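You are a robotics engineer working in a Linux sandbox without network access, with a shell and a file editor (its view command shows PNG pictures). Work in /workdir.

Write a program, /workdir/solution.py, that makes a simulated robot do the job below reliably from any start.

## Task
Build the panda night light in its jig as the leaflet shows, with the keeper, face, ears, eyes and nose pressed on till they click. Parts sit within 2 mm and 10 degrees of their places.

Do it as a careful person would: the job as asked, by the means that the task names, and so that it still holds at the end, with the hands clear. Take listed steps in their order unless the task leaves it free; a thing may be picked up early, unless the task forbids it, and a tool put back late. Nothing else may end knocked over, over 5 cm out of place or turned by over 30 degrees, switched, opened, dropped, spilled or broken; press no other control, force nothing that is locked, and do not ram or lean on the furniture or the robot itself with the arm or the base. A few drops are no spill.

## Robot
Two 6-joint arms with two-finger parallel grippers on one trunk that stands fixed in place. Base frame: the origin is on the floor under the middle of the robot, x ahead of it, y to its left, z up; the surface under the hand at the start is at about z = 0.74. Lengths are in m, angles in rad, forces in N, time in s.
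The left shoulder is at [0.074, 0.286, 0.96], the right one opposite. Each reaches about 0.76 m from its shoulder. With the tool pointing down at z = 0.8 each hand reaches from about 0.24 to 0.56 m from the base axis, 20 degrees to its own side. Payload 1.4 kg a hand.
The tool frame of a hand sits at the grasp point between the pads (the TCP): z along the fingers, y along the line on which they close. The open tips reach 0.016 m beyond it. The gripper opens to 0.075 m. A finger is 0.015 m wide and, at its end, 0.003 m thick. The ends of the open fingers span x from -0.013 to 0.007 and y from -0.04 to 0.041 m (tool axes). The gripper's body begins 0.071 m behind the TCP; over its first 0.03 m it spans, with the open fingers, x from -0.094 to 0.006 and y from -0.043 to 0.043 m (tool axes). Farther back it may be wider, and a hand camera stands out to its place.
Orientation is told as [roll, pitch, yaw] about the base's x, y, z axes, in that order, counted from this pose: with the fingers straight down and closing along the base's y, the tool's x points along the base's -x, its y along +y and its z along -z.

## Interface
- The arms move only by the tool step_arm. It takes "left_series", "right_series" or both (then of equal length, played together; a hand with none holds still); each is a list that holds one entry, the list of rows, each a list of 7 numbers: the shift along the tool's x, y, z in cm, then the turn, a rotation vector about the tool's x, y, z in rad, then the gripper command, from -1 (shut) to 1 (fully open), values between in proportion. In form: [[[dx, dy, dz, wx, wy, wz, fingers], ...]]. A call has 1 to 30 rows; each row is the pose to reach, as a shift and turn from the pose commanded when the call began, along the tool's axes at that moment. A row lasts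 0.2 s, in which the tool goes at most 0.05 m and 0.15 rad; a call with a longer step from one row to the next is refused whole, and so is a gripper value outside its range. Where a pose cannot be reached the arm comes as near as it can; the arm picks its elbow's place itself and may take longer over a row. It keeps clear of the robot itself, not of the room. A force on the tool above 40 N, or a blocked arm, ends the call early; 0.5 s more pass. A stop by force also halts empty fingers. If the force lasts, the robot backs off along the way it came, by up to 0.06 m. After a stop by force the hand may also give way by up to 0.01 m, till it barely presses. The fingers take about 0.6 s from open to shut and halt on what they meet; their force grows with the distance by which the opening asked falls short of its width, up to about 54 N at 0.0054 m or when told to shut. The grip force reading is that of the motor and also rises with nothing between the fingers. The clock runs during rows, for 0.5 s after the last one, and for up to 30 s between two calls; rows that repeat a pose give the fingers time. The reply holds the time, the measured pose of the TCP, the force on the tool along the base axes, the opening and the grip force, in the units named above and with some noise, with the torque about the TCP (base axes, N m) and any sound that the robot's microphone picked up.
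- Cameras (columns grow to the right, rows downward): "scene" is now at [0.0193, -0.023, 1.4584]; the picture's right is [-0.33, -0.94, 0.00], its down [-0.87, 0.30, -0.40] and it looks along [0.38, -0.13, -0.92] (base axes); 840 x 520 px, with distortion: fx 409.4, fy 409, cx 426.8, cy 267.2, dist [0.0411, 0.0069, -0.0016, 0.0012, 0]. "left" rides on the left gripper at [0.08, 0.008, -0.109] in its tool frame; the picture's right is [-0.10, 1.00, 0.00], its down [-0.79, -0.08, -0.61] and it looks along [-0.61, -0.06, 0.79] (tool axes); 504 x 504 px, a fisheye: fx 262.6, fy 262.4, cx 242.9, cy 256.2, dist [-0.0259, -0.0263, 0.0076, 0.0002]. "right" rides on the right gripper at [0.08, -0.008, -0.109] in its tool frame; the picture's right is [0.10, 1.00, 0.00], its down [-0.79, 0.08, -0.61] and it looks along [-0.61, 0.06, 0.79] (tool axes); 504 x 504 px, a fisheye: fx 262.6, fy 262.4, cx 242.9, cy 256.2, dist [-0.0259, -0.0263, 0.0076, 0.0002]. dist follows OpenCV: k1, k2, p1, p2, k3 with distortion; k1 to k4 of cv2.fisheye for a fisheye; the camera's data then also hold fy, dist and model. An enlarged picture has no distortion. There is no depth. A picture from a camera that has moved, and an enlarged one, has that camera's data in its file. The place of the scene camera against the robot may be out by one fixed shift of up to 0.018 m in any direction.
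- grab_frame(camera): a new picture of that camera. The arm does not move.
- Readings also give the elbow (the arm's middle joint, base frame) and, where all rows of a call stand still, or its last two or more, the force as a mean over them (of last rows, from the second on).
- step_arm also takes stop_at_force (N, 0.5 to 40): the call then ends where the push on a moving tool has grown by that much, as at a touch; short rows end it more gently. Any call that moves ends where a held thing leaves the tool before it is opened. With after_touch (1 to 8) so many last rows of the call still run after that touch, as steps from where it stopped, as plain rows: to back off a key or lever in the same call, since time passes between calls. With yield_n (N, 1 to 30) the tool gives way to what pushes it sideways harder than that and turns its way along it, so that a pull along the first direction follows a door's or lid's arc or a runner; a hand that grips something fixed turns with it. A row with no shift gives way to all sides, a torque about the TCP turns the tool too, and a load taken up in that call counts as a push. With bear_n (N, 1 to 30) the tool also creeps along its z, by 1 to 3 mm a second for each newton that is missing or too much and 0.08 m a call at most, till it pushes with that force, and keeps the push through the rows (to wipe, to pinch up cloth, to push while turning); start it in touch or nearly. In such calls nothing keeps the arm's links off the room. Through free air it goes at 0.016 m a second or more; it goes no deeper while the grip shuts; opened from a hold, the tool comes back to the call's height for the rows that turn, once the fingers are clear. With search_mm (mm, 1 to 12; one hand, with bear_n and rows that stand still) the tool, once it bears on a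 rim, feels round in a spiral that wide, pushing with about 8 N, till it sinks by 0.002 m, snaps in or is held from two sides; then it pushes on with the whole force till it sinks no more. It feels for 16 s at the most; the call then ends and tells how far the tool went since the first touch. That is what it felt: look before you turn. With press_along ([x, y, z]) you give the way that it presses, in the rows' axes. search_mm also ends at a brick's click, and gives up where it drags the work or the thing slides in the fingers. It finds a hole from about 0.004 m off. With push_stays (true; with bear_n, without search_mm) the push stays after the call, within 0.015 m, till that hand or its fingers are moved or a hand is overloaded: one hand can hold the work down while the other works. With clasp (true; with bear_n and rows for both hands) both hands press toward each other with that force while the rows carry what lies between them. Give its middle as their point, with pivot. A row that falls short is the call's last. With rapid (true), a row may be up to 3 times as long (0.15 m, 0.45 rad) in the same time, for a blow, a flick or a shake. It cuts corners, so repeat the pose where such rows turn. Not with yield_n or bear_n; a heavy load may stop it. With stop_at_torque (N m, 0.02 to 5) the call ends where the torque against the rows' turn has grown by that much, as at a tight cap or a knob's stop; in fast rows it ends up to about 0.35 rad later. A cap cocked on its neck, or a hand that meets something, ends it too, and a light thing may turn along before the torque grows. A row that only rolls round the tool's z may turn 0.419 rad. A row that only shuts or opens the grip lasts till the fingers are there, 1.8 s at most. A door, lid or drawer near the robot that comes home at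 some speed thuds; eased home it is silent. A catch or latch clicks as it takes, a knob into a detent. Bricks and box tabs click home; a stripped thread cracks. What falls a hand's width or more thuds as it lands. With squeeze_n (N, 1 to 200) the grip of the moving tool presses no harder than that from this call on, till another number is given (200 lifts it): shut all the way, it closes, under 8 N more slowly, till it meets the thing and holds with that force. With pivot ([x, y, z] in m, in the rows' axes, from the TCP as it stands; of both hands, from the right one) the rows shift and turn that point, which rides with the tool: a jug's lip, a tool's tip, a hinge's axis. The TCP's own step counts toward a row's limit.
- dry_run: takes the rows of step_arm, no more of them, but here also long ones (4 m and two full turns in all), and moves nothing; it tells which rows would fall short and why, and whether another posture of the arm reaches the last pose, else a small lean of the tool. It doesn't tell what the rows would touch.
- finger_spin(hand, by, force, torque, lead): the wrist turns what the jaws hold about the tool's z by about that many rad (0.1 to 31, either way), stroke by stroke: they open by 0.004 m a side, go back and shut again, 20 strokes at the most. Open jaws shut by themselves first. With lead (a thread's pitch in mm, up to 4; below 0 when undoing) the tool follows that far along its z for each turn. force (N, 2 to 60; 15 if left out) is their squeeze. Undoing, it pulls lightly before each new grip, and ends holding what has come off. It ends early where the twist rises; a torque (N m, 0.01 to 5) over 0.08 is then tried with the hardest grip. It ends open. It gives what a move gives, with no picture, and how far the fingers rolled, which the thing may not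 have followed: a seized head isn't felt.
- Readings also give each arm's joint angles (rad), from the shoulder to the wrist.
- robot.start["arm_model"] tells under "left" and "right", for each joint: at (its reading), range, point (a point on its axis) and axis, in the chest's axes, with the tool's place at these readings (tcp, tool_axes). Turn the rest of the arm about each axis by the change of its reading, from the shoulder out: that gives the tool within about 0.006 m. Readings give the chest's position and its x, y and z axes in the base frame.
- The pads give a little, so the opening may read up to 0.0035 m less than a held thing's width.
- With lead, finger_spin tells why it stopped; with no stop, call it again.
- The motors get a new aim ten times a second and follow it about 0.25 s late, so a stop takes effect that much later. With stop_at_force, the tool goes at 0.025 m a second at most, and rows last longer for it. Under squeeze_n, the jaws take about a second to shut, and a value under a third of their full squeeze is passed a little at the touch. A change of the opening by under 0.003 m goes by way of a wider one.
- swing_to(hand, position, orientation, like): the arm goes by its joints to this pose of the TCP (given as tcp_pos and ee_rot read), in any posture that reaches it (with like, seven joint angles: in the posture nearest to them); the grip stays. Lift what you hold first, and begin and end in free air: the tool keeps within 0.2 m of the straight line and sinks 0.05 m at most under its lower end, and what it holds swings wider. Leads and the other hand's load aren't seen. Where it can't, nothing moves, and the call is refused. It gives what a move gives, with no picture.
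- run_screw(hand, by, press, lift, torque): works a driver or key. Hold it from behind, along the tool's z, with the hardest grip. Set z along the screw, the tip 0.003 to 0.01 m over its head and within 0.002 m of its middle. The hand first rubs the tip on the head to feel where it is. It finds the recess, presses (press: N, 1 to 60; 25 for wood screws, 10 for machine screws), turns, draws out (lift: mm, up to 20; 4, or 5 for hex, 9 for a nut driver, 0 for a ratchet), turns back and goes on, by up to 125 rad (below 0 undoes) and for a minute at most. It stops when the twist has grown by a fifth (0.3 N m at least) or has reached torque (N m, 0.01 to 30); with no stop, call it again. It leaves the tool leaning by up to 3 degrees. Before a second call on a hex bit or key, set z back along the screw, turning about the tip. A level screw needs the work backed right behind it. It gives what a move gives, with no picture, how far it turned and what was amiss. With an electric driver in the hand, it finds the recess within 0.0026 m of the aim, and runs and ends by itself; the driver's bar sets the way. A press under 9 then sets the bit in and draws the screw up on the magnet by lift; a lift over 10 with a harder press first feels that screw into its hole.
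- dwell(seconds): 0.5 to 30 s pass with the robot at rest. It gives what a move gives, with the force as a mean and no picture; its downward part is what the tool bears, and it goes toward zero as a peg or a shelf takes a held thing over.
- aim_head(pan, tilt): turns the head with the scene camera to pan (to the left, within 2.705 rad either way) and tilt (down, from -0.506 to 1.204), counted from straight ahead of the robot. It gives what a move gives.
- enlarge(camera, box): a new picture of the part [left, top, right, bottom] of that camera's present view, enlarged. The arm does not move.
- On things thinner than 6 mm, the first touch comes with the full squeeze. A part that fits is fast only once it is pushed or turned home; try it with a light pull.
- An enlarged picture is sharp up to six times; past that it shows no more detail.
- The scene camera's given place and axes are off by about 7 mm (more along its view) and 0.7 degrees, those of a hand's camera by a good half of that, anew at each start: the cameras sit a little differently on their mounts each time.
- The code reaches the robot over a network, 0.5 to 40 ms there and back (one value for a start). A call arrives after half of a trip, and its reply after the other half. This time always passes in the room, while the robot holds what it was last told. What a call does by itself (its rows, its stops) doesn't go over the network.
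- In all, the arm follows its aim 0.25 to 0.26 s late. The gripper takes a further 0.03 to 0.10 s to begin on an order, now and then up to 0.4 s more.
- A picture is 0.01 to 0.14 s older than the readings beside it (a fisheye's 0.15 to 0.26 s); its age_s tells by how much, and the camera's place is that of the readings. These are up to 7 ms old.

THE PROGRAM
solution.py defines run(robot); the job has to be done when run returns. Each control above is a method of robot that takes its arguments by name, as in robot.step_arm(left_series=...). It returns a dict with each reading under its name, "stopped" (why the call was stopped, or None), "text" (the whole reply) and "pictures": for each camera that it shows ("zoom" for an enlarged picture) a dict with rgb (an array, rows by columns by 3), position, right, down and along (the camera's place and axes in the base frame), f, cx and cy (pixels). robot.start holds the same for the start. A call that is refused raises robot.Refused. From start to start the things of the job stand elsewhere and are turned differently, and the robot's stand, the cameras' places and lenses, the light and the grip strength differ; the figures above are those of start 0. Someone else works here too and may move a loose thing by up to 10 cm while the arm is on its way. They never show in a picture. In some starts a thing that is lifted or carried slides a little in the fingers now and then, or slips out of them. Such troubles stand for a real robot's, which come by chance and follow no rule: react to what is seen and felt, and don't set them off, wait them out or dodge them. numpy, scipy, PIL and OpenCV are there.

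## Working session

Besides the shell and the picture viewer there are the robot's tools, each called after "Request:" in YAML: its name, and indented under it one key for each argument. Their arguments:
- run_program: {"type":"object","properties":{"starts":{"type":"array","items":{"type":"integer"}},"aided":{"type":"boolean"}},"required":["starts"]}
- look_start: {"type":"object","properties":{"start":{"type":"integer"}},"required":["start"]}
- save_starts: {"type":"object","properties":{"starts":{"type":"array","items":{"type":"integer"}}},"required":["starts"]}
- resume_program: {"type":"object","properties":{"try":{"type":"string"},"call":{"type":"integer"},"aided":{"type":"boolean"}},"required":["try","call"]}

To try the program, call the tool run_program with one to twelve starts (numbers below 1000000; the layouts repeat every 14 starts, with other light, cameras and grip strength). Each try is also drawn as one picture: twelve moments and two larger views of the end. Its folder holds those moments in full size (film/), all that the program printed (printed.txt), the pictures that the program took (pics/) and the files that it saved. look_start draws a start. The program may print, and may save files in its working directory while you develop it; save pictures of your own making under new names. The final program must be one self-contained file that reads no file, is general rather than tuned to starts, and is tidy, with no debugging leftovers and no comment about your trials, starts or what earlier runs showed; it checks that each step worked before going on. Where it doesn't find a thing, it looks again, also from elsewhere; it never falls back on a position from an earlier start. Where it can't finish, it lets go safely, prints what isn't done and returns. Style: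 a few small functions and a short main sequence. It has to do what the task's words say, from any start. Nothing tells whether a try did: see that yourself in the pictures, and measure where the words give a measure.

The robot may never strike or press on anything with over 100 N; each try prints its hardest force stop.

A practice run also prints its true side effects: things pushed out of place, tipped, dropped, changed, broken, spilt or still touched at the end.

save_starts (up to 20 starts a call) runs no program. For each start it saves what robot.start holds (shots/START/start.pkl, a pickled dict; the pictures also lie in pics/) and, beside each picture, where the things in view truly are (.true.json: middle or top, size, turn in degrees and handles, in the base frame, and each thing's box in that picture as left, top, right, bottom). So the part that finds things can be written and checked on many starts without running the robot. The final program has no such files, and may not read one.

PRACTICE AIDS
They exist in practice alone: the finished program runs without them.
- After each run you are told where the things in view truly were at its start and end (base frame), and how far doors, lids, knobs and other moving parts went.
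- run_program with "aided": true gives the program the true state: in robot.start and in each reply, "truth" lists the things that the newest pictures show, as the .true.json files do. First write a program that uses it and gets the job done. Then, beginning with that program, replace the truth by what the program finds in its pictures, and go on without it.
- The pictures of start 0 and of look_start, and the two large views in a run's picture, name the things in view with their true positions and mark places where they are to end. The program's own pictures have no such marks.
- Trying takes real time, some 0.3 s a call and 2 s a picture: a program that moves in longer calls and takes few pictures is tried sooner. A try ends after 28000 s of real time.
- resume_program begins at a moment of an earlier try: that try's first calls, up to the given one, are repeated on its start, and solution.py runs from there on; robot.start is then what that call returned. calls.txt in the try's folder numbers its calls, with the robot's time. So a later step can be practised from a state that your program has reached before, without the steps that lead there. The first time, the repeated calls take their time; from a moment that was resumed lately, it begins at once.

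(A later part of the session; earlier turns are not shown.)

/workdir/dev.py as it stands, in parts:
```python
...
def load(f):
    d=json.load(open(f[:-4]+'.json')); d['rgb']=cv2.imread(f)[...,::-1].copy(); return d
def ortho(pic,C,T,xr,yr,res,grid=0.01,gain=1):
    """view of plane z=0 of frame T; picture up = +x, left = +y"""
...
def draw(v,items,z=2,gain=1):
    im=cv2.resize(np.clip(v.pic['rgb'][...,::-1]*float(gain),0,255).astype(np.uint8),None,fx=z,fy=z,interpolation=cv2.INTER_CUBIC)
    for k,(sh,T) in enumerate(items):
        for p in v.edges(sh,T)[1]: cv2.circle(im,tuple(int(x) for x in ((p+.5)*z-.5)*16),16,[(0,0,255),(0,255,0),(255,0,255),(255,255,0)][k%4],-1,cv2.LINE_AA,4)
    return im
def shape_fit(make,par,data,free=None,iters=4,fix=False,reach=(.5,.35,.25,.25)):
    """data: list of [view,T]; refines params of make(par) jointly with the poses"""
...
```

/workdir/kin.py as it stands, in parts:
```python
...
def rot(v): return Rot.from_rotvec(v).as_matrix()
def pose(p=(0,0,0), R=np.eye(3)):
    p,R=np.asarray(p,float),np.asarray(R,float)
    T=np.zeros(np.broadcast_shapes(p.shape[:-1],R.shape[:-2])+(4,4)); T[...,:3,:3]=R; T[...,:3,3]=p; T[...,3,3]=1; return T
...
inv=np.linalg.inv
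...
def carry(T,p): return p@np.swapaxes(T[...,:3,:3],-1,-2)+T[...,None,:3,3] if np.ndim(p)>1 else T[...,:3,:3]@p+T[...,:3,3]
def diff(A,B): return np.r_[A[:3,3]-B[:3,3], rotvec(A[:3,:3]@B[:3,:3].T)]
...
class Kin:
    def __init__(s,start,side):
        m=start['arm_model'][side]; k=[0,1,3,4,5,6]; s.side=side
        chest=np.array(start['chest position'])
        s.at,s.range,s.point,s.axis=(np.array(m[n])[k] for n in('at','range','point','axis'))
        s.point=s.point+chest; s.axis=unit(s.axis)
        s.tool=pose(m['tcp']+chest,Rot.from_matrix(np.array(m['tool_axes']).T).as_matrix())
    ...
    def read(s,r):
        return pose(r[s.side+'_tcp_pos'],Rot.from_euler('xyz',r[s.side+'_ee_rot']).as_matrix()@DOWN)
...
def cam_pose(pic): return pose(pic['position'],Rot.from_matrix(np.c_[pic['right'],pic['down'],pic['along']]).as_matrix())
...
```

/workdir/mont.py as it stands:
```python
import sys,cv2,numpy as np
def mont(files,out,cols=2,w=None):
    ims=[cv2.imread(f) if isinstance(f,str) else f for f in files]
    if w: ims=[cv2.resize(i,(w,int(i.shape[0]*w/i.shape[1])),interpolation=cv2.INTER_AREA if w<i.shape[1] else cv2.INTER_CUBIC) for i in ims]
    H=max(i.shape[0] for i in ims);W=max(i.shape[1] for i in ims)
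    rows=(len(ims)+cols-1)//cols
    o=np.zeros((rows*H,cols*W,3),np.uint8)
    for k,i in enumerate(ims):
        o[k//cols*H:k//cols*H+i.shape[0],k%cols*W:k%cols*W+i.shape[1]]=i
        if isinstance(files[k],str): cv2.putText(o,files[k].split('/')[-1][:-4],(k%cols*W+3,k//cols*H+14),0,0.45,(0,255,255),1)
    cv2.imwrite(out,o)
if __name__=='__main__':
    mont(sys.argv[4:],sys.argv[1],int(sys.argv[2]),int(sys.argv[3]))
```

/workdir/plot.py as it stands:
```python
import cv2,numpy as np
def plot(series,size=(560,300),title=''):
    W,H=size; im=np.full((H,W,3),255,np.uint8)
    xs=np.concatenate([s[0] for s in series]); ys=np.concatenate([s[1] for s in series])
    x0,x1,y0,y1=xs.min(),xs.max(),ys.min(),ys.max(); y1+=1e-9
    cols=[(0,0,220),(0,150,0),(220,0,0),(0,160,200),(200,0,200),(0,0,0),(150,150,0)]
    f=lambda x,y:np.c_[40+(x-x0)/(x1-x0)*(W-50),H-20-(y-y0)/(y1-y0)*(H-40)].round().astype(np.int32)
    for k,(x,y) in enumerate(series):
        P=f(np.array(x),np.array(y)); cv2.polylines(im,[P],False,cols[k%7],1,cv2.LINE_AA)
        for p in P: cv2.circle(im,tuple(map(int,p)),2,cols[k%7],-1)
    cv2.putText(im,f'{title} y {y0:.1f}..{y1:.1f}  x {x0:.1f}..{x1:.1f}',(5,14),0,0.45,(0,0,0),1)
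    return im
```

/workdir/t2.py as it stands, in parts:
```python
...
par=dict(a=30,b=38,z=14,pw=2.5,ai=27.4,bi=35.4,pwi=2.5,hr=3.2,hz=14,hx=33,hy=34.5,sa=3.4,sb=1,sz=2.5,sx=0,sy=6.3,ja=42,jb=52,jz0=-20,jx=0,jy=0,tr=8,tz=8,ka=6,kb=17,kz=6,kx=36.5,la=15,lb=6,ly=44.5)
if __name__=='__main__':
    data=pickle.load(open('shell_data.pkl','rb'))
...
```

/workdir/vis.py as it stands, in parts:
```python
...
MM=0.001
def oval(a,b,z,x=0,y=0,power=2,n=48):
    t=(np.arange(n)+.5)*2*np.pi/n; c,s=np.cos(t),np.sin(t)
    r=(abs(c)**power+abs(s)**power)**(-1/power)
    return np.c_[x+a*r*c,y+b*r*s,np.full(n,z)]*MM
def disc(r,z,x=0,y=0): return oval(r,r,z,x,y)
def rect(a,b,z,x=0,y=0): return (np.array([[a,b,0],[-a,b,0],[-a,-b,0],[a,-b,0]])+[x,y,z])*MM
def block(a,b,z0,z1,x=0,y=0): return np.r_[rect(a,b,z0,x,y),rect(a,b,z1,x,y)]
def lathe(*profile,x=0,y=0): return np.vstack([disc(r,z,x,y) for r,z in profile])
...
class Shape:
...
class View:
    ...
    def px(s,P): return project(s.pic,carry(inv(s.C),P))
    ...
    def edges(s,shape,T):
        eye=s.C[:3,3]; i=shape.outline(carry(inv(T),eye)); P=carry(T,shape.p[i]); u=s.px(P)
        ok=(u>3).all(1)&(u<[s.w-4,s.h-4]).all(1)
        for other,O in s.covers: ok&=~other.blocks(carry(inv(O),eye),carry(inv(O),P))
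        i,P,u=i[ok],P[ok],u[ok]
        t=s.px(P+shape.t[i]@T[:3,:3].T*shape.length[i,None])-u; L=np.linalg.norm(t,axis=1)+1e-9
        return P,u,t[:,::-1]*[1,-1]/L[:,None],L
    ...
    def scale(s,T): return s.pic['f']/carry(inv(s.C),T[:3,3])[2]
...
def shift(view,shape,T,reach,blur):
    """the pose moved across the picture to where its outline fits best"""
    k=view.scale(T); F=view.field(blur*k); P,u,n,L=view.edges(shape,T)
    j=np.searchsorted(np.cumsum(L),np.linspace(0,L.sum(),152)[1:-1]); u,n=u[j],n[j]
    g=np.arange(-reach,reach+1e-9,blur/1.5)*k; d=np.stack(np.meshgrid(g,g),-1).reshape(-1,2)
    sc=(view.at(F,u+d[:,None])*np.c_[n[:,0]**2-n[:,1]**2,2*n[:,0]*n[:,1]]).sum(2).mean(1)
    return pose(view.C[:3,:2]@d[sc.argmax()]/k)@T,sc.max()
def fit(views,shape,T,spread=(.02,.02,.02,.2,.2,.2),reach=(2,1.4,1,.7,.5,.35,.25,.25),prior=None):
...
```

Request:
run_program:
  starts: [0,1,3]
  aided: true

```text
start 0: the program ran to its end; ended at 81 s after 54 calls; force stops 0; side effects: light board is still touched; picture: runs/011_start0/film.png
truly, at the start (base frame, m): green circuit board middle [0.265, 0.075, 0.766], turned -90.0 degrees; flat mains blade middle [0.345, 0.079, 0.766], turned -90.0 degrees; flat mains blade middle [0.345, 0.041, 0.766], turned -90.0 degrees; orange pin keeper middle [0.249, -0.008, 0.758], turned -142.0 degrees; white panda face middle [0.384, -0.246, 0.76], turned -127.0 degrees; black panda ear middle [0.384, 0.089, 0.761], turned -133.0 degrees; black panda ear middle [0.179, -0.32, 0.748], turned 116.0 degrees; panda eye middle [0.248, -0.108, 0.759], turned -79.0 degrees; panda eye middle [0.23, -0.054, 0.759], turned 138.0 degrees; pink panda nose middle [0.179, -0.052, 0.747], turned -41.0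 degrees; night light back shell middle [0.341, -0.055, 0.783], turned -90.0 degrees; pink outlet face middle [0.29, -0.365, 0.758], turned -90.0 degrees; brass contact strip middle [0.35, -0.4, 0.761], turned -90.0 degrees; brass contact strip middle [0.39, -0.4, 0.761], turned -90.0 degrees; night light work board middle [0.3, -0.055, 0.759], turned -90.0 degrees; round white bulb middle [0.257, 0.245, 0.791], turned -90.0 degrees
truly, at the end (base frame, m): green circuit board middle [0.265, 0.075, 0.766], turned -90.0 degrees; flat mains blade middle [0.345, 0.079, 0.766], turned -90.0 degrees; flat mains blade middle [0.345, 0.041, 0.766], turned -90.0 degrees; orange pin keeper middle [0.249, -0.008, 0.758], turned -142.0 degrees; white panda face middle [0.384, -0.246, 0.76], turned -127.0 degrees; black panda ear middle [0.384, 0.089, 0.761], turned -133.0 degrees; black panda ear middle [0.179, -0.32, 0.748], turned 116.0 degrees; panda eye middle [0.248, -0.108, 0.759], turned -79.0 degrees; panda eye middle [0.23, -0.054, 0.759], turned 138.0 degrees; pink panda nose middle [0.179, -0.052, 0.747], turned -41.0 degrees; night light work board middle [0.3, -0.055, 0.759], turned -90.0 degrees; night light back shell middle [0.341, -0.055, 0.782], turned -90.0 degrees; pink outlet face middle [0.29, -0.365, 0.758], turned -90.0 degrees; round white bulb middle [0.257, 0.245, 0.791], turned -88.0 degrees; brass contact strip middle [0.35, -0.4, 0.761], turned -90.0 degrees; black shade ring middle [0.26, 0.345, 0.758], turned -90.0 degrees

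start 1: the program ran to its end; ended at 129 s after 88 calls; force stops 0; side effects: none; picture: runs/011_start1/film.png
truly, at the start (base frame, m): green circuit board middle [0.365, 0.125, 0.766], turned -90.0 degrees; flat mains blade middle [0.445, 0.129, 0.766], turned -90.0 degrees; flat mains blade middle [0.445, 0.091, 0.766], turned -90.0 degrees; orange pin keeper middle [0.516, 0.048, 0.748], turned 101.0 degrees; white panda face middle [0.461, -0.187, 0.76], turned 165.0 degrees; black panda ear middle [0.312, -0.189, 0.761], turned -39.0 degrees; black panda ear middle [0.379, -0.14, 0.763], turned -80.0 degrees; panda eye middle [0.48, 0.134, 0.759], turned -35.0 degrees; panda eye middle [0.51, -0.053, 0.747], turned 32.0 degrees; pink panda nose middle [0.277, 0.01, 0.747], turned -59.0 degrees; round white bulb middle [0.357, 0.295, 0.791], turned -90.0 degrees; night light back shell middle [0.441, -0.005, 0.783], turned -90.0 degrees; night light work board middle [0.4, -0.005, 0.759], turned -90.0 degrees; pink outlet face middle [0.39, -0.315, 0.758], turned -90.0 degrees; pink outlet face middle [0.327, -0.38, 0.758], turned -90.0 degrees; enamel lamp shade middle [0.475, 0.315, 0.763], turned -90.0 degrees
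truly, at the end (base frame, m): green circuit board middle [0.365, 0.125, 0.766], turned -90.0 degrees; flat mains blade middle [0.445, 0.129, 0.766], turned -90.0 degrees; flat mains blade middle [0.445, 0.091, 0.766], turned -90.0 degrees; orange pin keeper middle [0.516, 0.048, 0.748], turned 101.0 degrees; white panda face middle [0.461, -0.187, 0.76], turned 165.0 degrees; black panda ear middle [0.312, -0.189, 0.761], turned -39.0 degrees; black panda ear middle [0.379, -0.14, 0.763], turned -80.0 degrees; panda eye middle [0.48, 0.134, 0.759], turned -35.0 degrees; panda eye middle [0.51, -0.053, 0.747], turned 32.0 degrees; pink panda nose middle [0.277, 0.01, 0.747], turned -59.0 degrees; pink outlet face middle [0.327, -0.38, 0.758], turned -90.0 degrees; night light back shell middle [0.441, -0.005, 0.783], turned -90.0 degrees; pink outlet face middle [0.39, -0.38, 0.758], turned -90.0 degrees; pink outlet face middle [0.39, -0.315, 0.758], turned -90.0 degrees; night light work board middle [0.4, -0.005, 0.759], turned -90.0 degrees; brass contact strip middle [0.45, -0.35, 0.761], turned -90.0 degrees
no [-5.40240498e-01 -3.71938381e-04  8.41510586e-01]
no [-0.84151064  0.         -0.54024054]

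start 3: the program ran to its end; ended at 93 s after 56 calls; force stops 0; side effects: none; picture: runs/011_start3/film.png
truly, at the start (base frame, m): green circuit board middle [0.315, 0.125, 0.766], turned -90.0 degrees; flat mains blade middle [0.395, 0.129, 0.766], turned -90.0 degrees; flat mains blade middle [0.395, 0.091, 0.766], turned -90.0 degrees; orange pin keeper middle [0.226, 0.173, 0.748], turned 114.0 degrees; white panda face middle [0.25, -0.187, 0.759], turned -107.0 degrees; black panda ear middle [0.323, -0.004, 0.761], turned 155.0 degrees; black panda ear middle [0.353, -0.104, 0.761], turned -63.0 degrees; panda eye middle [0.436, -0.063, 0.759], turned 82.0 degrees; panda eye middle [0.478, 0.058, 0.747], turned 148.0 degrees; pink panda nose middle [0.42, 0.139, 0.759], turned 89.0 degrees; round white bulb middle [0.307, 0.295, 0.791], turned -90.0 degrees; night light back shell middle [0.391, -0.005, 0.783], turned -90.0 degrees; pink outlet face middle [0.34, -0.315, 0.758], turned -90.0 degrees; night light work board middle [0.35, -0.005, 0.759], turned -90.0 degrees; enamel lamp shade middle [0.425, 0.315, 0.763], turned -90.0 degrees; brass contact strip middle [0.4, -0.35, 0.761], turned -90.0 degrees
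truly, at the end (base frame, m): green circuit board middle [0.315, 0.125, 0.766], turned -90.0 degrees; flat mains blade middle [0.395, 0.129, 0.766], turned -90.0 degrees; flat mains blade middle [0.395, 0.091, 0.766], turned -90.0 degrees; orange pin keeper middle [0.226, 0.173, 0.748], turned 114.0 degrees; white panda face middle [0.25, -0.187, 0.759], turned -107.0 degrees; black panda ear middle [0.323, -0.004, 0.761], turned 155.0 degrees; black panda ear middle [0.353, -0.104, 0.761], turned -63.0 degrees; panda eye middle [0.436, -0.063, 0.759], turned 82.0 degrees; panda eye middle [0.478, 0.058, 0.747], turned 148.0 degrees; pink panda nose middle [0.42, 0.139, 0.759], turned 89.0 degrees; night light back shell middle [0.391, -0.005, 0.783], turned -90.0 degrees; night light work board middle [0.35, -0.005, 0.759], turned -90.0 degrees; enamel lamp shade middle [0.425, 0.315, 0.763], turned -90.0 degrees; round white bulb middle [0.307, 0.295, 0.791], turned -91.0 degrees; night light leaflet middle [0.614, -0.014, 0.873], turned -94.0 degrees; pink outlet face middle [0.277, -0.38, 0.758], turned -90.0 degrees
```

```bash
cd /workdir; cat > t4.py <<'E'
from dev import *
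L=pickle.load(open('runs/011_start1/log.pkl','rb'))[1]
mont([l[2]['pictures']['zoom']['rgb'][...,::-1] for l in L if l[0]=='hand'],'m.png',2)
E
python3 t4.py
```

```text
(no output)
```

View /workdir/m.png

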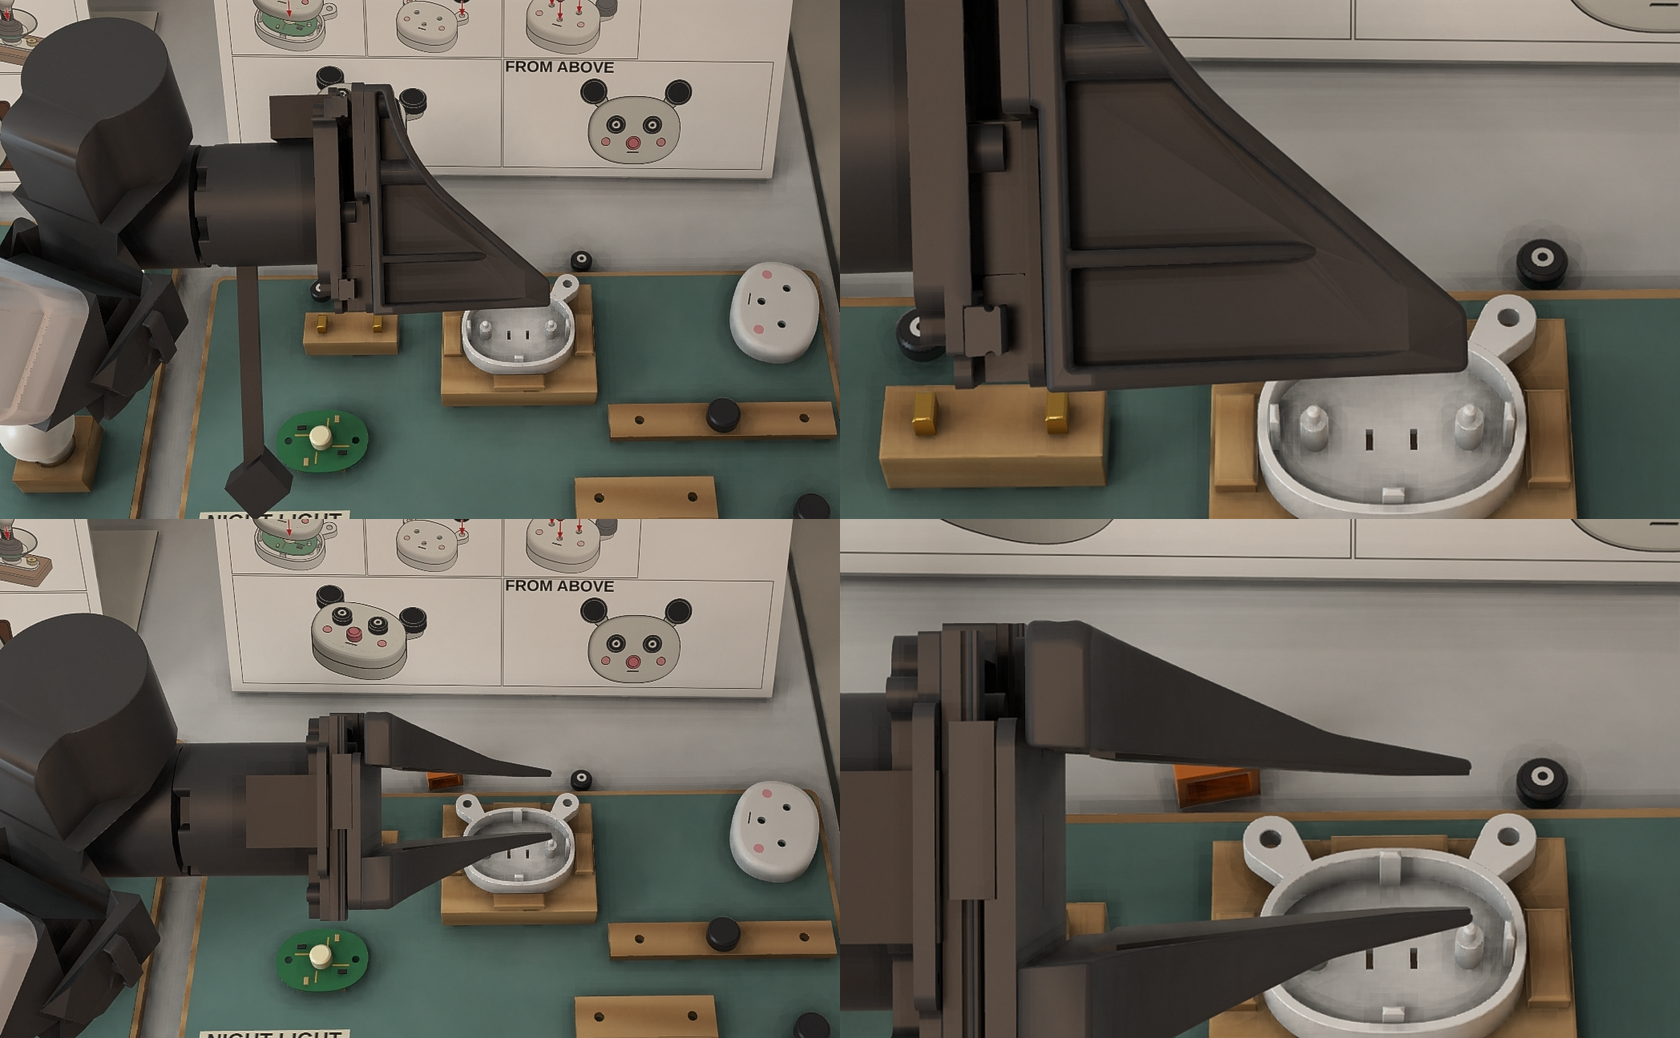

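```bash
cd /workdir; cat > t4.py <<'E'
from dev import *
S,L=pickle.load(open('runs/011_start1/log.pkl','rb')); K=Kin(S,'left')
H=[l for l in L if l[0]=='hand']
p=H[1][2]['pictures']['zoom']; T=K.read(H[1][3]); print(H[1][3]['left_finger_gap'], carry(inv(T),cam_pose(p)[:3,3]))
a=ortho(p,cam_pose(p),T@pose([0,-.013,0],np.c_[X,-Z,Y]),(-.065,.025),(-.03,.09),.00015,.005,1.5)
p=H[3][2]['pictures']['zoom']; T=K.read(H[3][3]); print(carry(inv(T),cam_pose(p)[:3,3]))
b=ortho(p,cam_pose(p),T@pose([0,0,0],np.c_[Y,-Z,-X]),(-.045,.045),(-.03,.09),.00015,.005,1.5)
p=H[0][2]['pictures']['zoom']; T=K.read(H[0][3])
c=ortho(p,cam_pose(p),T@pose([0,0,0],np.c_[X,-Z,Y]),(-.11,.12),(-.03,.25),.00035,.01,1.5)
e=cv2.imread('runs/011_start0/film.png')[600:]
mont([a,b,c,cv2.resize(e,None,fx=.62,fy=.62)],'m.png',2)
E
python3 t4.py
```

```text
0.0259 [-0.01 -0.54 -0.  ]
[-0.55 -0.01 -0.  ]
```

View /workdir/m.png

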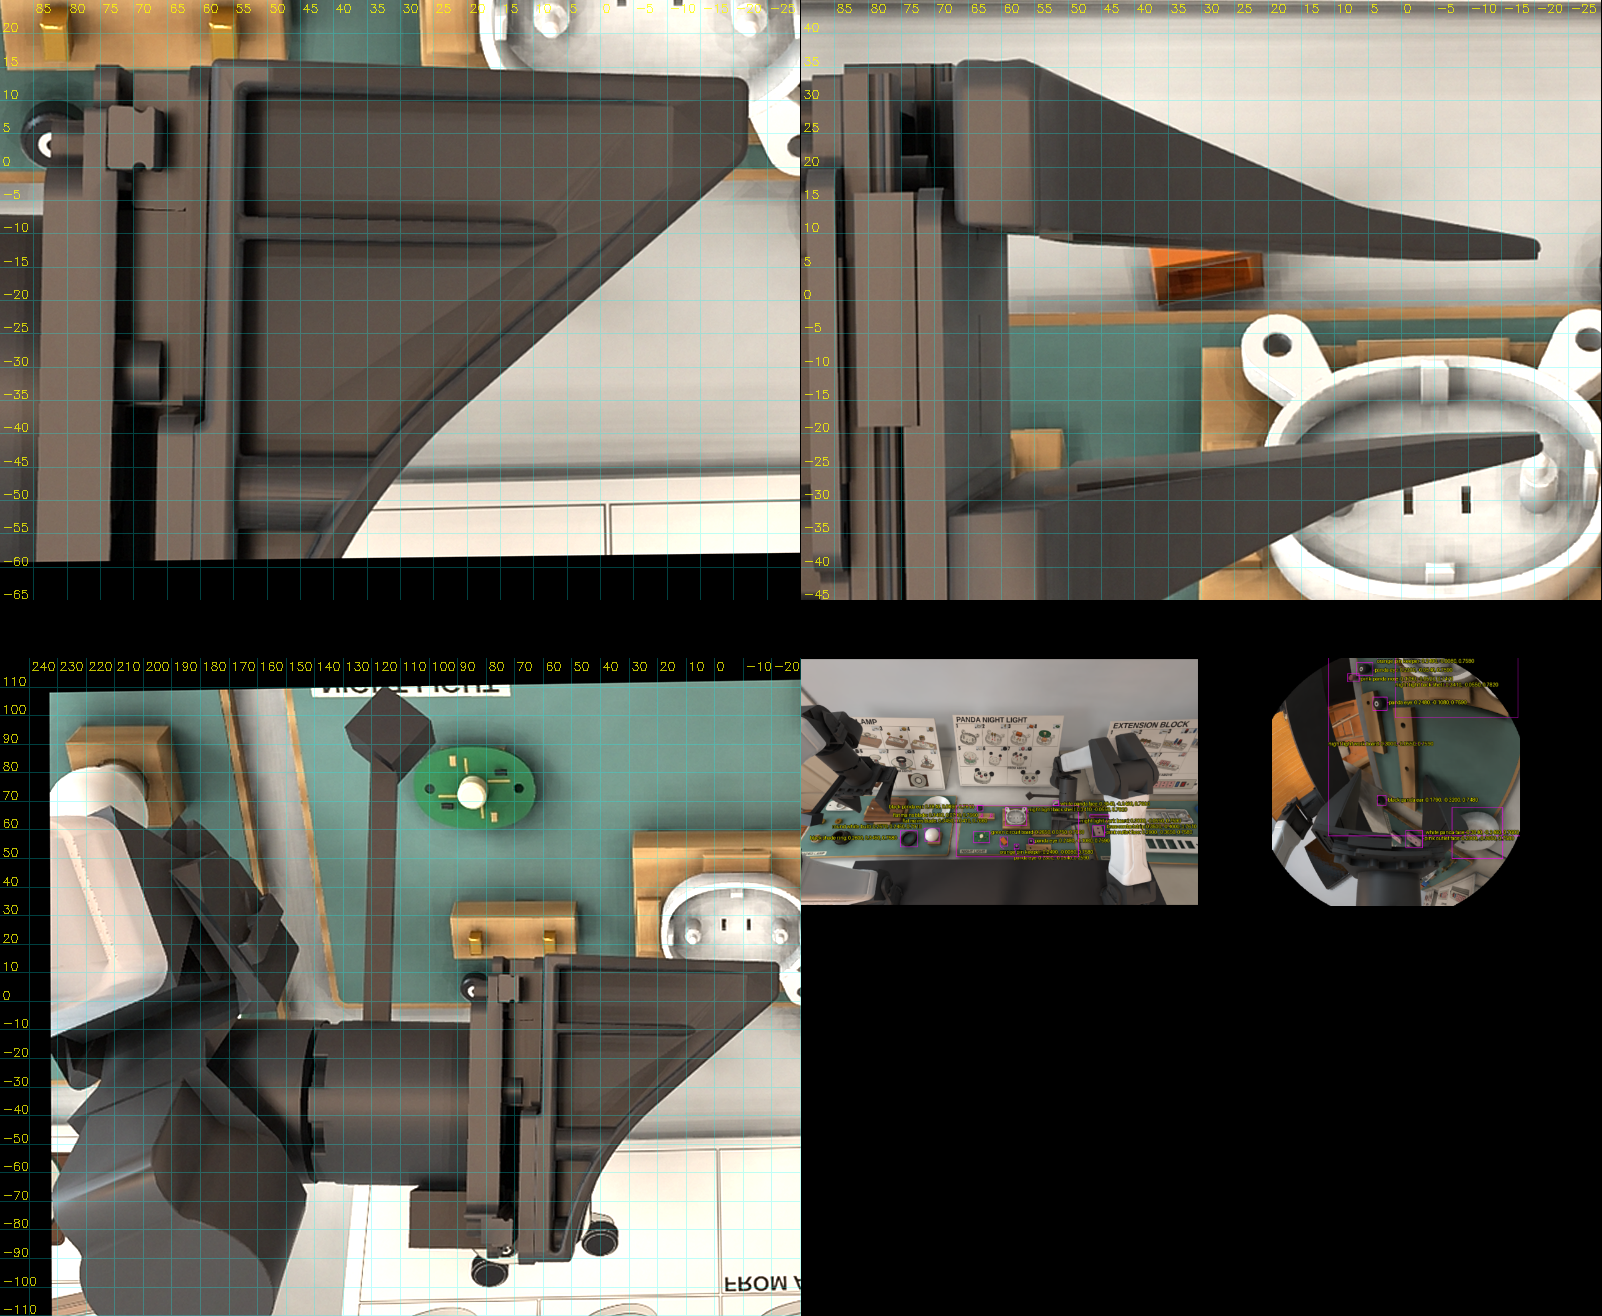

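```bash
cd /workdir; cat > t4.py <<'E'
from dev import *
ims=[]
for st in(0,1,3):
    S,L=pickle.load(open(f'runs/011_start{st}/log.pkl','rb'))
    for i,l in enumerate(L):
        if l[0]=='part':
            p=l[2]['pictures']['zoom']; im=p['rgb'][...,::-1].copy(); cv2.putText(im,f"{st}:{i} {l[3]['name'][-8:]} {l[3]['tilt']}",(5,40),0,1.3,(0,255,255),3); ims.append(im)
            if st==0 and i>len(L)-5: print(l[1],l[3]['centre'],p['position'],p['along'])
mont(ims,'m.png',11,150); print(len(ims))
E
python3 t4.py; tail -12 runs/011_start0/calls.txt
```

```text
right [0.248, -0.108, 0.759] [ 0.21 -0.18  1.01] [ 0.19 -0.53 -0.83]
right [0.179, -0.052, 0.747] [ 0.08 -0.19  1.03] [ 0.49 -0.2  -0.85]
right [0.179, -0.052, 0.747] [ 0.11 -0.28  1.04] [ 0.36  0.09 -0.93]
right [0.179, -0.052, 0.747] [ 0.37 -0.1   0.85] [-0.62 -0.64 -0.45]
65
43 65.5 s step_arm
44 65.5 s enlarge
45 68.5 s step_arm
46 68.5 s enlarge
47 73.3 s step_arm
48 73.3 s enlarge
49 75.7 s step_arm
50 75.7 s enlarge
51 77.1 s step_arm
52 77.1 s enlarge
53 81.1 s step_arm
54 81.1 s enlarge
```

View /workdir/m.png

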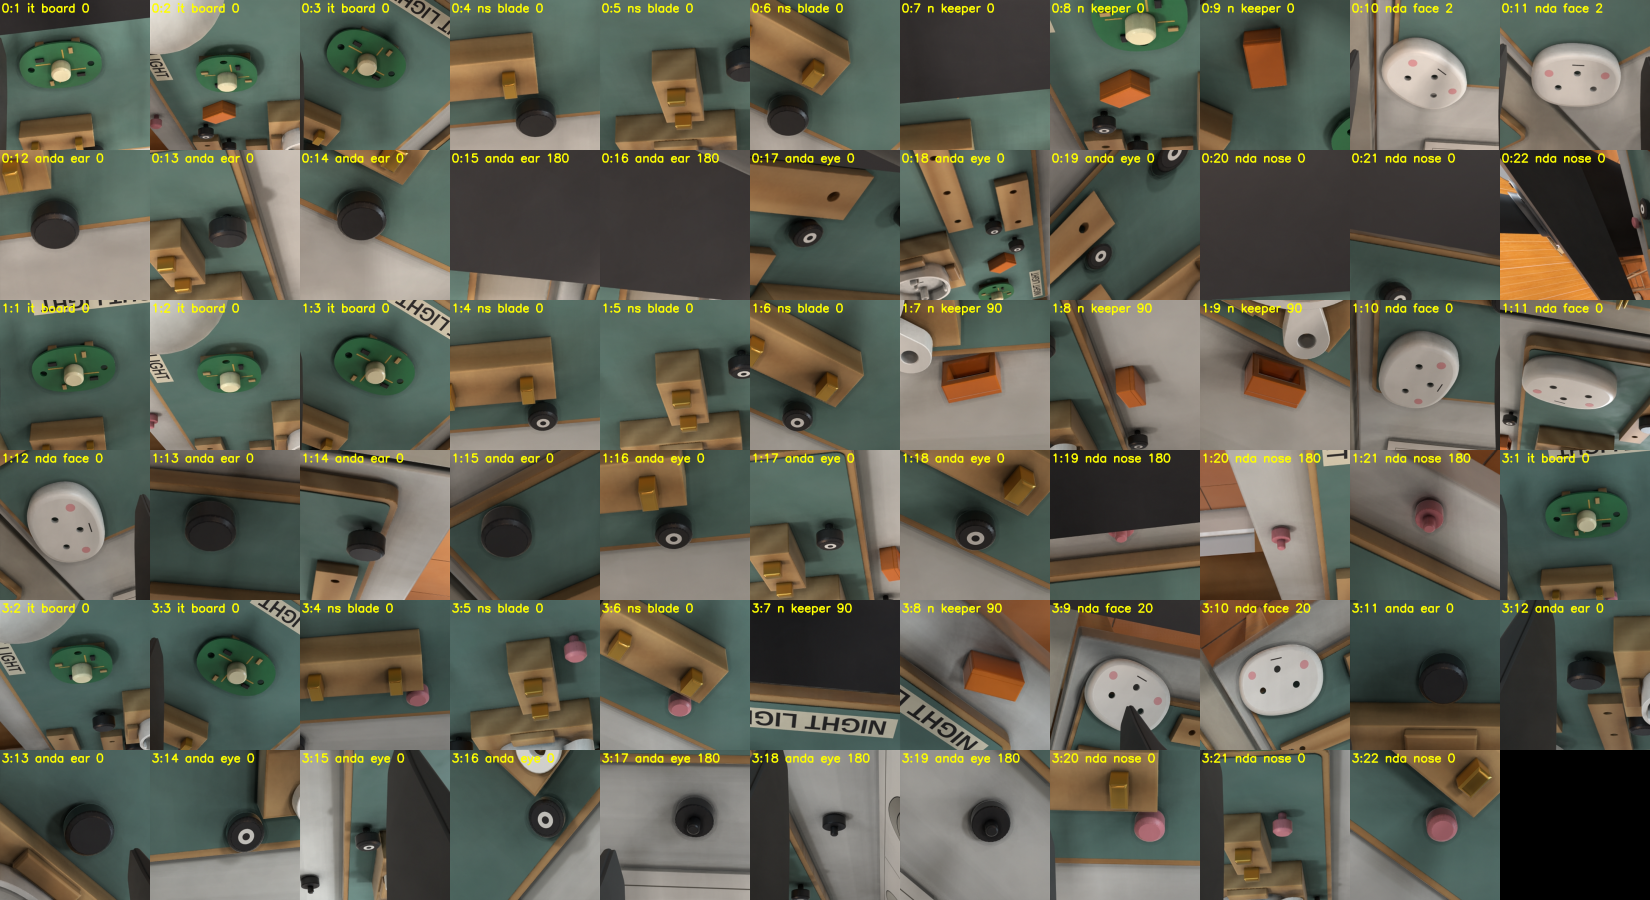

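```bash
cd /workdir; cat > t4.py <<'E'
from dev import *
LL={st:pickle.load(open(f'runs/011_start{st}/log.pkl','rb'))[1] for st in(0,1,3)}
def ray(p,u):
    C=cam_pose(p); xy=(np.array(u,float)-[p['cx'],p['cy']])/p['f']
    if 'dist' in p: xy=cv2.undistortPoints(xy.reshape(1,1,2),np.eye(3),np.array(p['dist']))[0,0]
    return C[:3,3],C[:3,:3]@np.r_[xy,1]
R=[]
for st,i,v in((0,7,97),(0,15,130),(0,21,88),(1,19,80),(3,7,88)):
    p=LL[st][i][2]['pictures']['zoom']; g=p['rgb'][:,252].astype(float).sum(1); a=int(v*3.36)-25; j=a+np.diff(g[a:a+50]).argmax(); R.append(ray(p,(252,j)))
p=load('shots/1/pics/000_scene.png'); g=p['rgb'][:,300].astype(float).sum(1); j=370+np.diff(g[370:430]).argmin(); R.append(ray(p,(300,j)))
for o,d in R: print(o*1e3,[round(1e3*(o[0]+d[0]*(z-o[2])/d[2])) for z in(.84,.86,.88,.9,.92)])
p=load('shots/0/pics/000_scene.png'); o,d=ray(p,(725,401)); print([o+d*(z-o[2])/d[2] for z in(.86,.88,.9)])
ims=[]
for st,i,u,r in((1,14,(66,92),30),(1,20,(80,87),20),(3,18,(84,73),20),(3,15,(68,92),20),(3,21,(82,73),20),(3,12,(86,72),28),(1,7,(72,80),38),(1,8,(81,85),30),(0,8,(75,88),32),(1,5,(80,100),32),(1,4,(77,90),25),(1,1,(74,68),50),(1,2,(80,72),42),(1,11,(68,80),52),(1,21,(80,65),22)):
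    im=LL[st][i][2]['pictures']['zoom']['rgb'][...,::-1]; im=cv2.getRectSubPix(im,(int(r*6.7),)*2,(u[0]*3.36,u[1]*3.36)); ims.append((255*(im/255)**.65).astype(np.uint8))
mont(ims,'m.png',5,330)
E
python3 t4.py
```

```text
[ 83.5   4.5 931.5] [178, 157, 137, 116, 95]
[  89.3 -346.4 1031.8] [166, 158, 150, 142, 134]
[ 107.  -283.4 1044.5] [162, 156, 151, 146, 140]
[ 99.6  26.6 925.6] [186, 166, 146, 125, 105]
[ 90.2 159.3 940.5] [164, 149, 135, 120, 105]
[  28.3   -8.  1462.6] [158, 154, 150, 146, 142]
[array([-0.06, -0.43,  0.86]), array([-0.06, -0.41,  0.88]), array([-0.05, -0.4 ,  0.9 ])]
```

View /workdir/m.png

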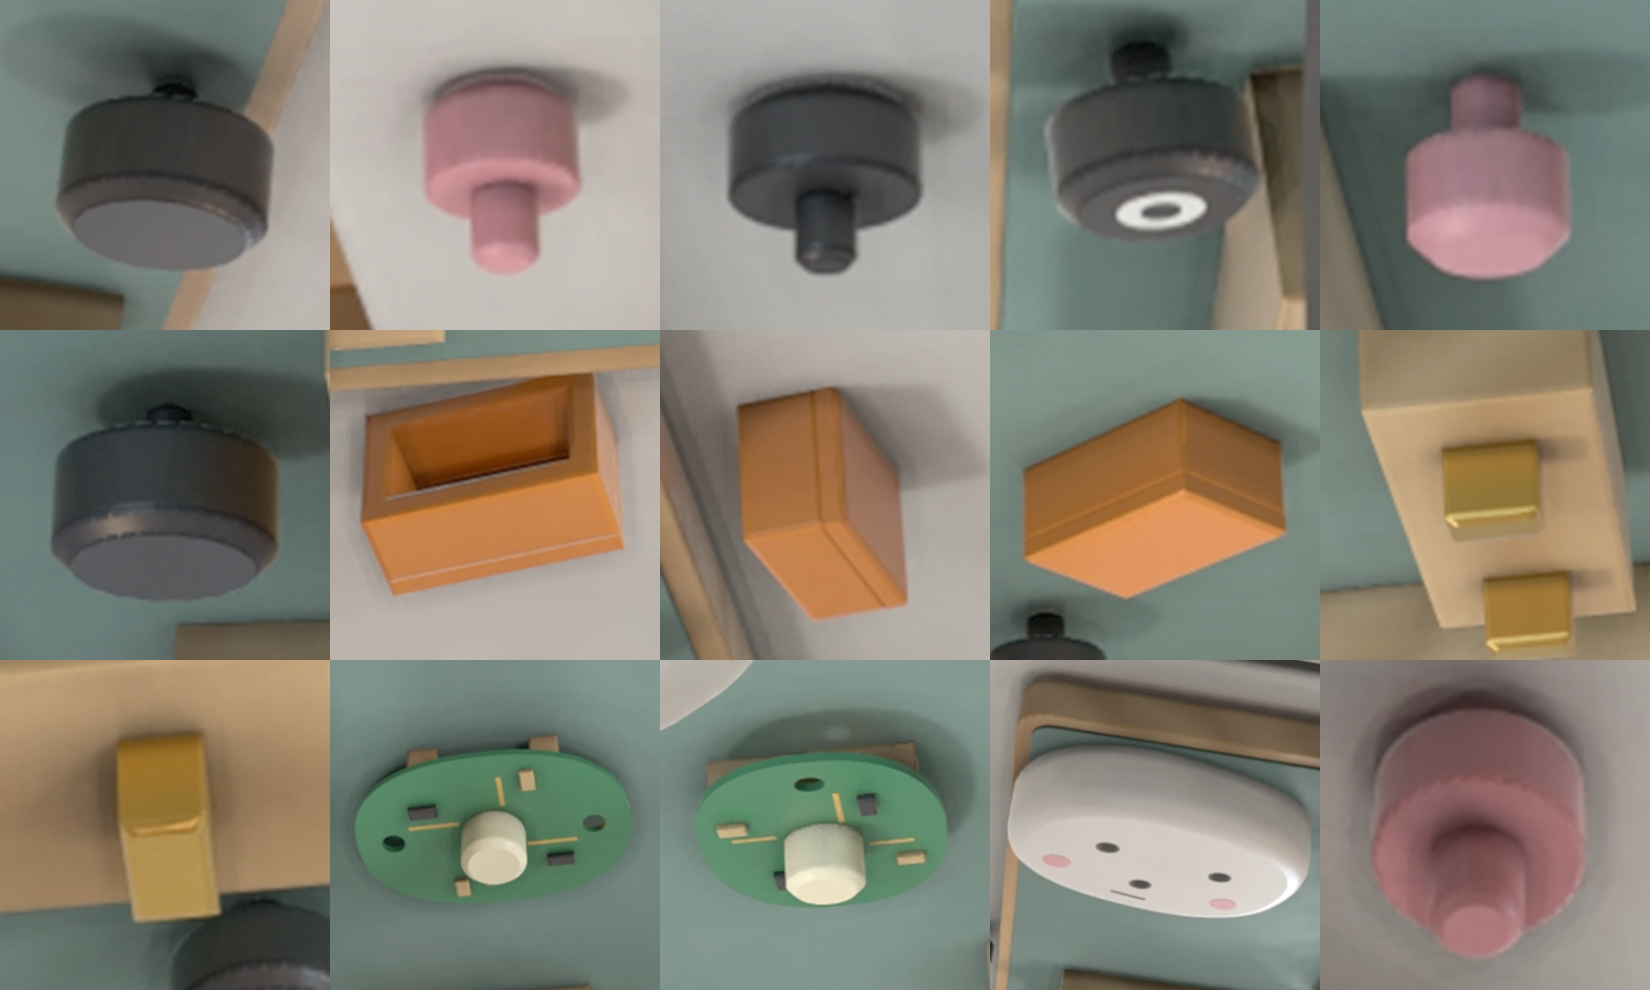

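```bash
cd /workdir
cat > t5.py <<'E'
from dev import *
import sys
def button(p): return Shape([lathe((p['r'],0),(p['r'],p['h']-p['cz']),(p['r']-p['cr'],p['h'])),lathe((p['pr'],0),(p['pr'],-p['pl']+p['pcz']),(p['pr']-p['pcr'],-p['pl']))],[disc(p['r']-p['cr'],p['h']+.01)]+([disc(p['w'],p['h']+p['wz']),disc(p['w2'],p['h']+p['wz'])] if 'w' in p else []),step=.5*MM)
def keeper(p): return Shape([block(p['a'],p['b'],0,p['h'])],[rect(p['ia'],p['ib'],0)[::-1]],step=.5*MM)
def pcb(p): return Shape([np.r_[oval(p['a'],p['b'],0,power=p['pw']),oval(p['a'],p['b'],p['t'],power=p['pw'])],lathe((p['r'],p['t']),(p['r'],p['h']-p['c']),(p['r']-p['c'],p['h']))],[disc(p['hr'],p['t'],0,s*p['hy']) for s in(1,-1)])
def face(p): return Shape([np.vstack([oval(p['a']-i,p['b']-i,z,power=p['pw'],n=64) for i,z in((0,0),(0,p['z1']),(p['i2'],p['z2']),(p['i3'],p['h']))])],[disc(p['hr'],p['h'],p['ex'],s*p['ey']) for s in(1,-1)]+[disc(p['hr'],p['h'],p['nx'])]+[disc(p['cr'],p['h']+p['cz'],p['cx'],s*p['cy']) for s in(1,-1)]+[rect(p['ma'],p['mb'],p['h']+p['cz'],p['mx'])])
def blades(p): return Shape([block(p['ha'],p['hb'],-p['hh'],0,0,p['hy'])]+[np.r_[block(p['a'],p['b'],p['z'],p['z']+p['h']-p['c'],0,y),rect(p['a']-p['c'],p['b']-p['c'],p['z']+p['h'],0,y)] for y in(p['y'],-p['y'])],step=.5*MM)
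B=dict(cz=2,cr=2,pr=2.7,pl=6,pcz=1,pcr=.8)
M={'panda ear':(button,dict(B,r=11,h=11),2.5,['r']),'panda eye':(button,dict(B,r=8,h=8,w=3.5,w2=1.6,wz=.1),1,['r']),'panda nose':(button,dict(B,r=6,h=8),1,['r']),
 'keeper':(keeper,dict(a=8.5,b=13,h=12,ia=5.5,ib=10),6,['b']),'circuit':(pcb,dict(a=21.5,b=30,pw=2.4,t=1.6,r=6,h=11.6,c=1.2,hr=2.2,hy=22),6,['hy']),
 'panda face':(face,dict(a=30,b=38,pw=2.37,z1=11,i2=1.2,z2=14.3,i3=4,h=16,hr=3,ex=6,ey=13.5,nx=-9,cr=3.8,cz=.1,cx=-8,cy=23,ma=.5,mb=5,mx=-17),8,['b']),
 'mains':(blades,dict(ha=11,hb=31,hh=19,hy=0,a=5,b=3,z=0,h=9,c=.6,y=19),4.5,['y','hy'])}
if __name__=='__main__':
  LL={st:pickle.load(open(f'runs/011_start{st}/log.pkl','rb'))[1] for st in(0,1,3)}
  ims=[]
  for name in sys.argv[1:]:
    make,par,zc,fixed=M[name]; sh=make(par); data=[]
    for st,L in LL.items():
        for l in L:
            if l[0]!='part' or name not in l[3]['name']: continue
            t=l[3]; p=l[2]['pictures']['zoom']; v=View(p,cam_pose(p)); c=np.array(t['centre'])
            if name=='mains': c=c+[0,-.019,.0095]
            Rs=[rot(Z*np.radians(t['yaw']+90))@rot(X*np.radians(t['tilt']))] if t['tilt'] in(0,180) else [rot(Z*np.radians(t['yaw']+90))@rot(Y*s*np.radians(t['tilt'])) for s in(1,-1)]
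            best=None
            for R in Rs:
                T=pose(c,R)@pose(-Z*zc*MM)
                if len(v.edges(sh,T)[0])<30: continue
                T,sc=shift(v,sh,T,.02,.001); T,g,H=fit([v],sh,T,spread=(.01,)*3+(.05,)*3,reach=(2,2,1.4,1,.7,.5,.35,.25))
                if best is None or g>best[0]: best=(g,T)
            if best and best[0]>.3: data.append([v,best[1]])
    par=shape_fit(make,par,data,[k for k in par if k not in fixed],iters=6,reach=(.5,.3)); sh=make(par)
    for d in data:
        T,g,H=fit([d[0]],sh,d[1],reach=(.5,.3,.25)); u=d[0].px(T[:3,3]); r=int(sh.radius*d[0].scale(T)*2.6)
        im=cv2.getRectSubPix(draw(d[0],[(sh,T)],2,1.4),(2*r,2*r),tuple(u*2)); im=cv2.resize(im,(330,330),interpolation=cv2.INTER_AREA); cv2.putText(im,f'{g:.2f}',(3,20),0,.7,(0,255,255),2); ims.append(im)
    ims=ims[:len(ims)-len(data)]+ims[len(ims)-len(data):][::max(1,len(data)//5)][:5]
  mont(ims,f'm_{name[-3:]}.png',5)
E
time (python3 t5.py 'panda ear' 'panda eye' 'panda nose' keeper & python3 t5.py circuit 'panda face' mains; wait)
```

```text
{'cz': (2.35, 0.06), 'cr': (1.91, 0.02), 'pr': (2.66, 0.19), 'pl': (6.09, 0.26), 'pcz': (0.75, 0.32), 'pcr': (0.91, 0.44), 'h': (10.99, 0.04)}
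{'cz': (2.1, 0.06), 'cr': (1.63, 0.02), 'pr': (2.56, 0.03), 'pl': (6.16, 0.24), 'pcz': (0.56, 0.27), 'pcr': (0.71, 0.45), 'h': (7.9, 0.05), 'w': (3.48, 0.01), 'w2': (1.58, 0.02), 'wz': (0.13, 0.02)}
{'cz': (1.74, 0.11), 'cr': (1.83, 0.04), 'pr': (2.61, 0.04), 'pl': (6.28, 0.24), 'pcz': (0.87, 0.28), 'pcr': (0.77, 0.38), 'h': (7.61, 0.09)}
{'a': (8.4, 0.03), 'h': (11.77, 0.03), 'ia': (5.41, 0.06), 'ib': (9.94, 0.06)}
{'a': (21.91, 0.07), 'b': (30.01, 0.03), 'pw': (2.36, 0.01), 't': (1.56, 0.02), 'r': (6.56, 0.03), 'h': (11.42, 0.11), 'c': (0.83, 0.14), 'hr': (2.51, 0.02)}
{'a': (29.99, 0.03), 'pw': (2.36, 0.01), 'z1': (11.15, 0.15), 'i2': (1.3, 0.07), 'z2': (14.24, 0.12), 'i3': (3.33, 0.14), 'h': (15.93, 0.06), 'hr': (2.76, 0.03), 'ex': (5.08, 0.05), 'ey': (14.85, 0.07), 'nx': (-10.78, 0.09), 'cr': (3.6, 0.02), 'cz': (0.04, 0.05), 'cx': (-9.86, 0.04), 'cy': (22.98, 0.04), 'ma': (0.93, 0.52), 'mb': (4.77, 0.17), 'mx': (-17.99, 0.52)}
{'ha': (11.4, 0.02), 'hb': (31.56, 0.03), 'hh': (18.55, 0.04), 'a': (4.96, 0.02), 'b': (3.09, 0.02), 'z': (0.23, 0.03), 'h': (8.52, 0.07), 'c': (0.33, 0.1)}
real	0m11.661s
user	0m22.355s
sys	0m0.623s
```

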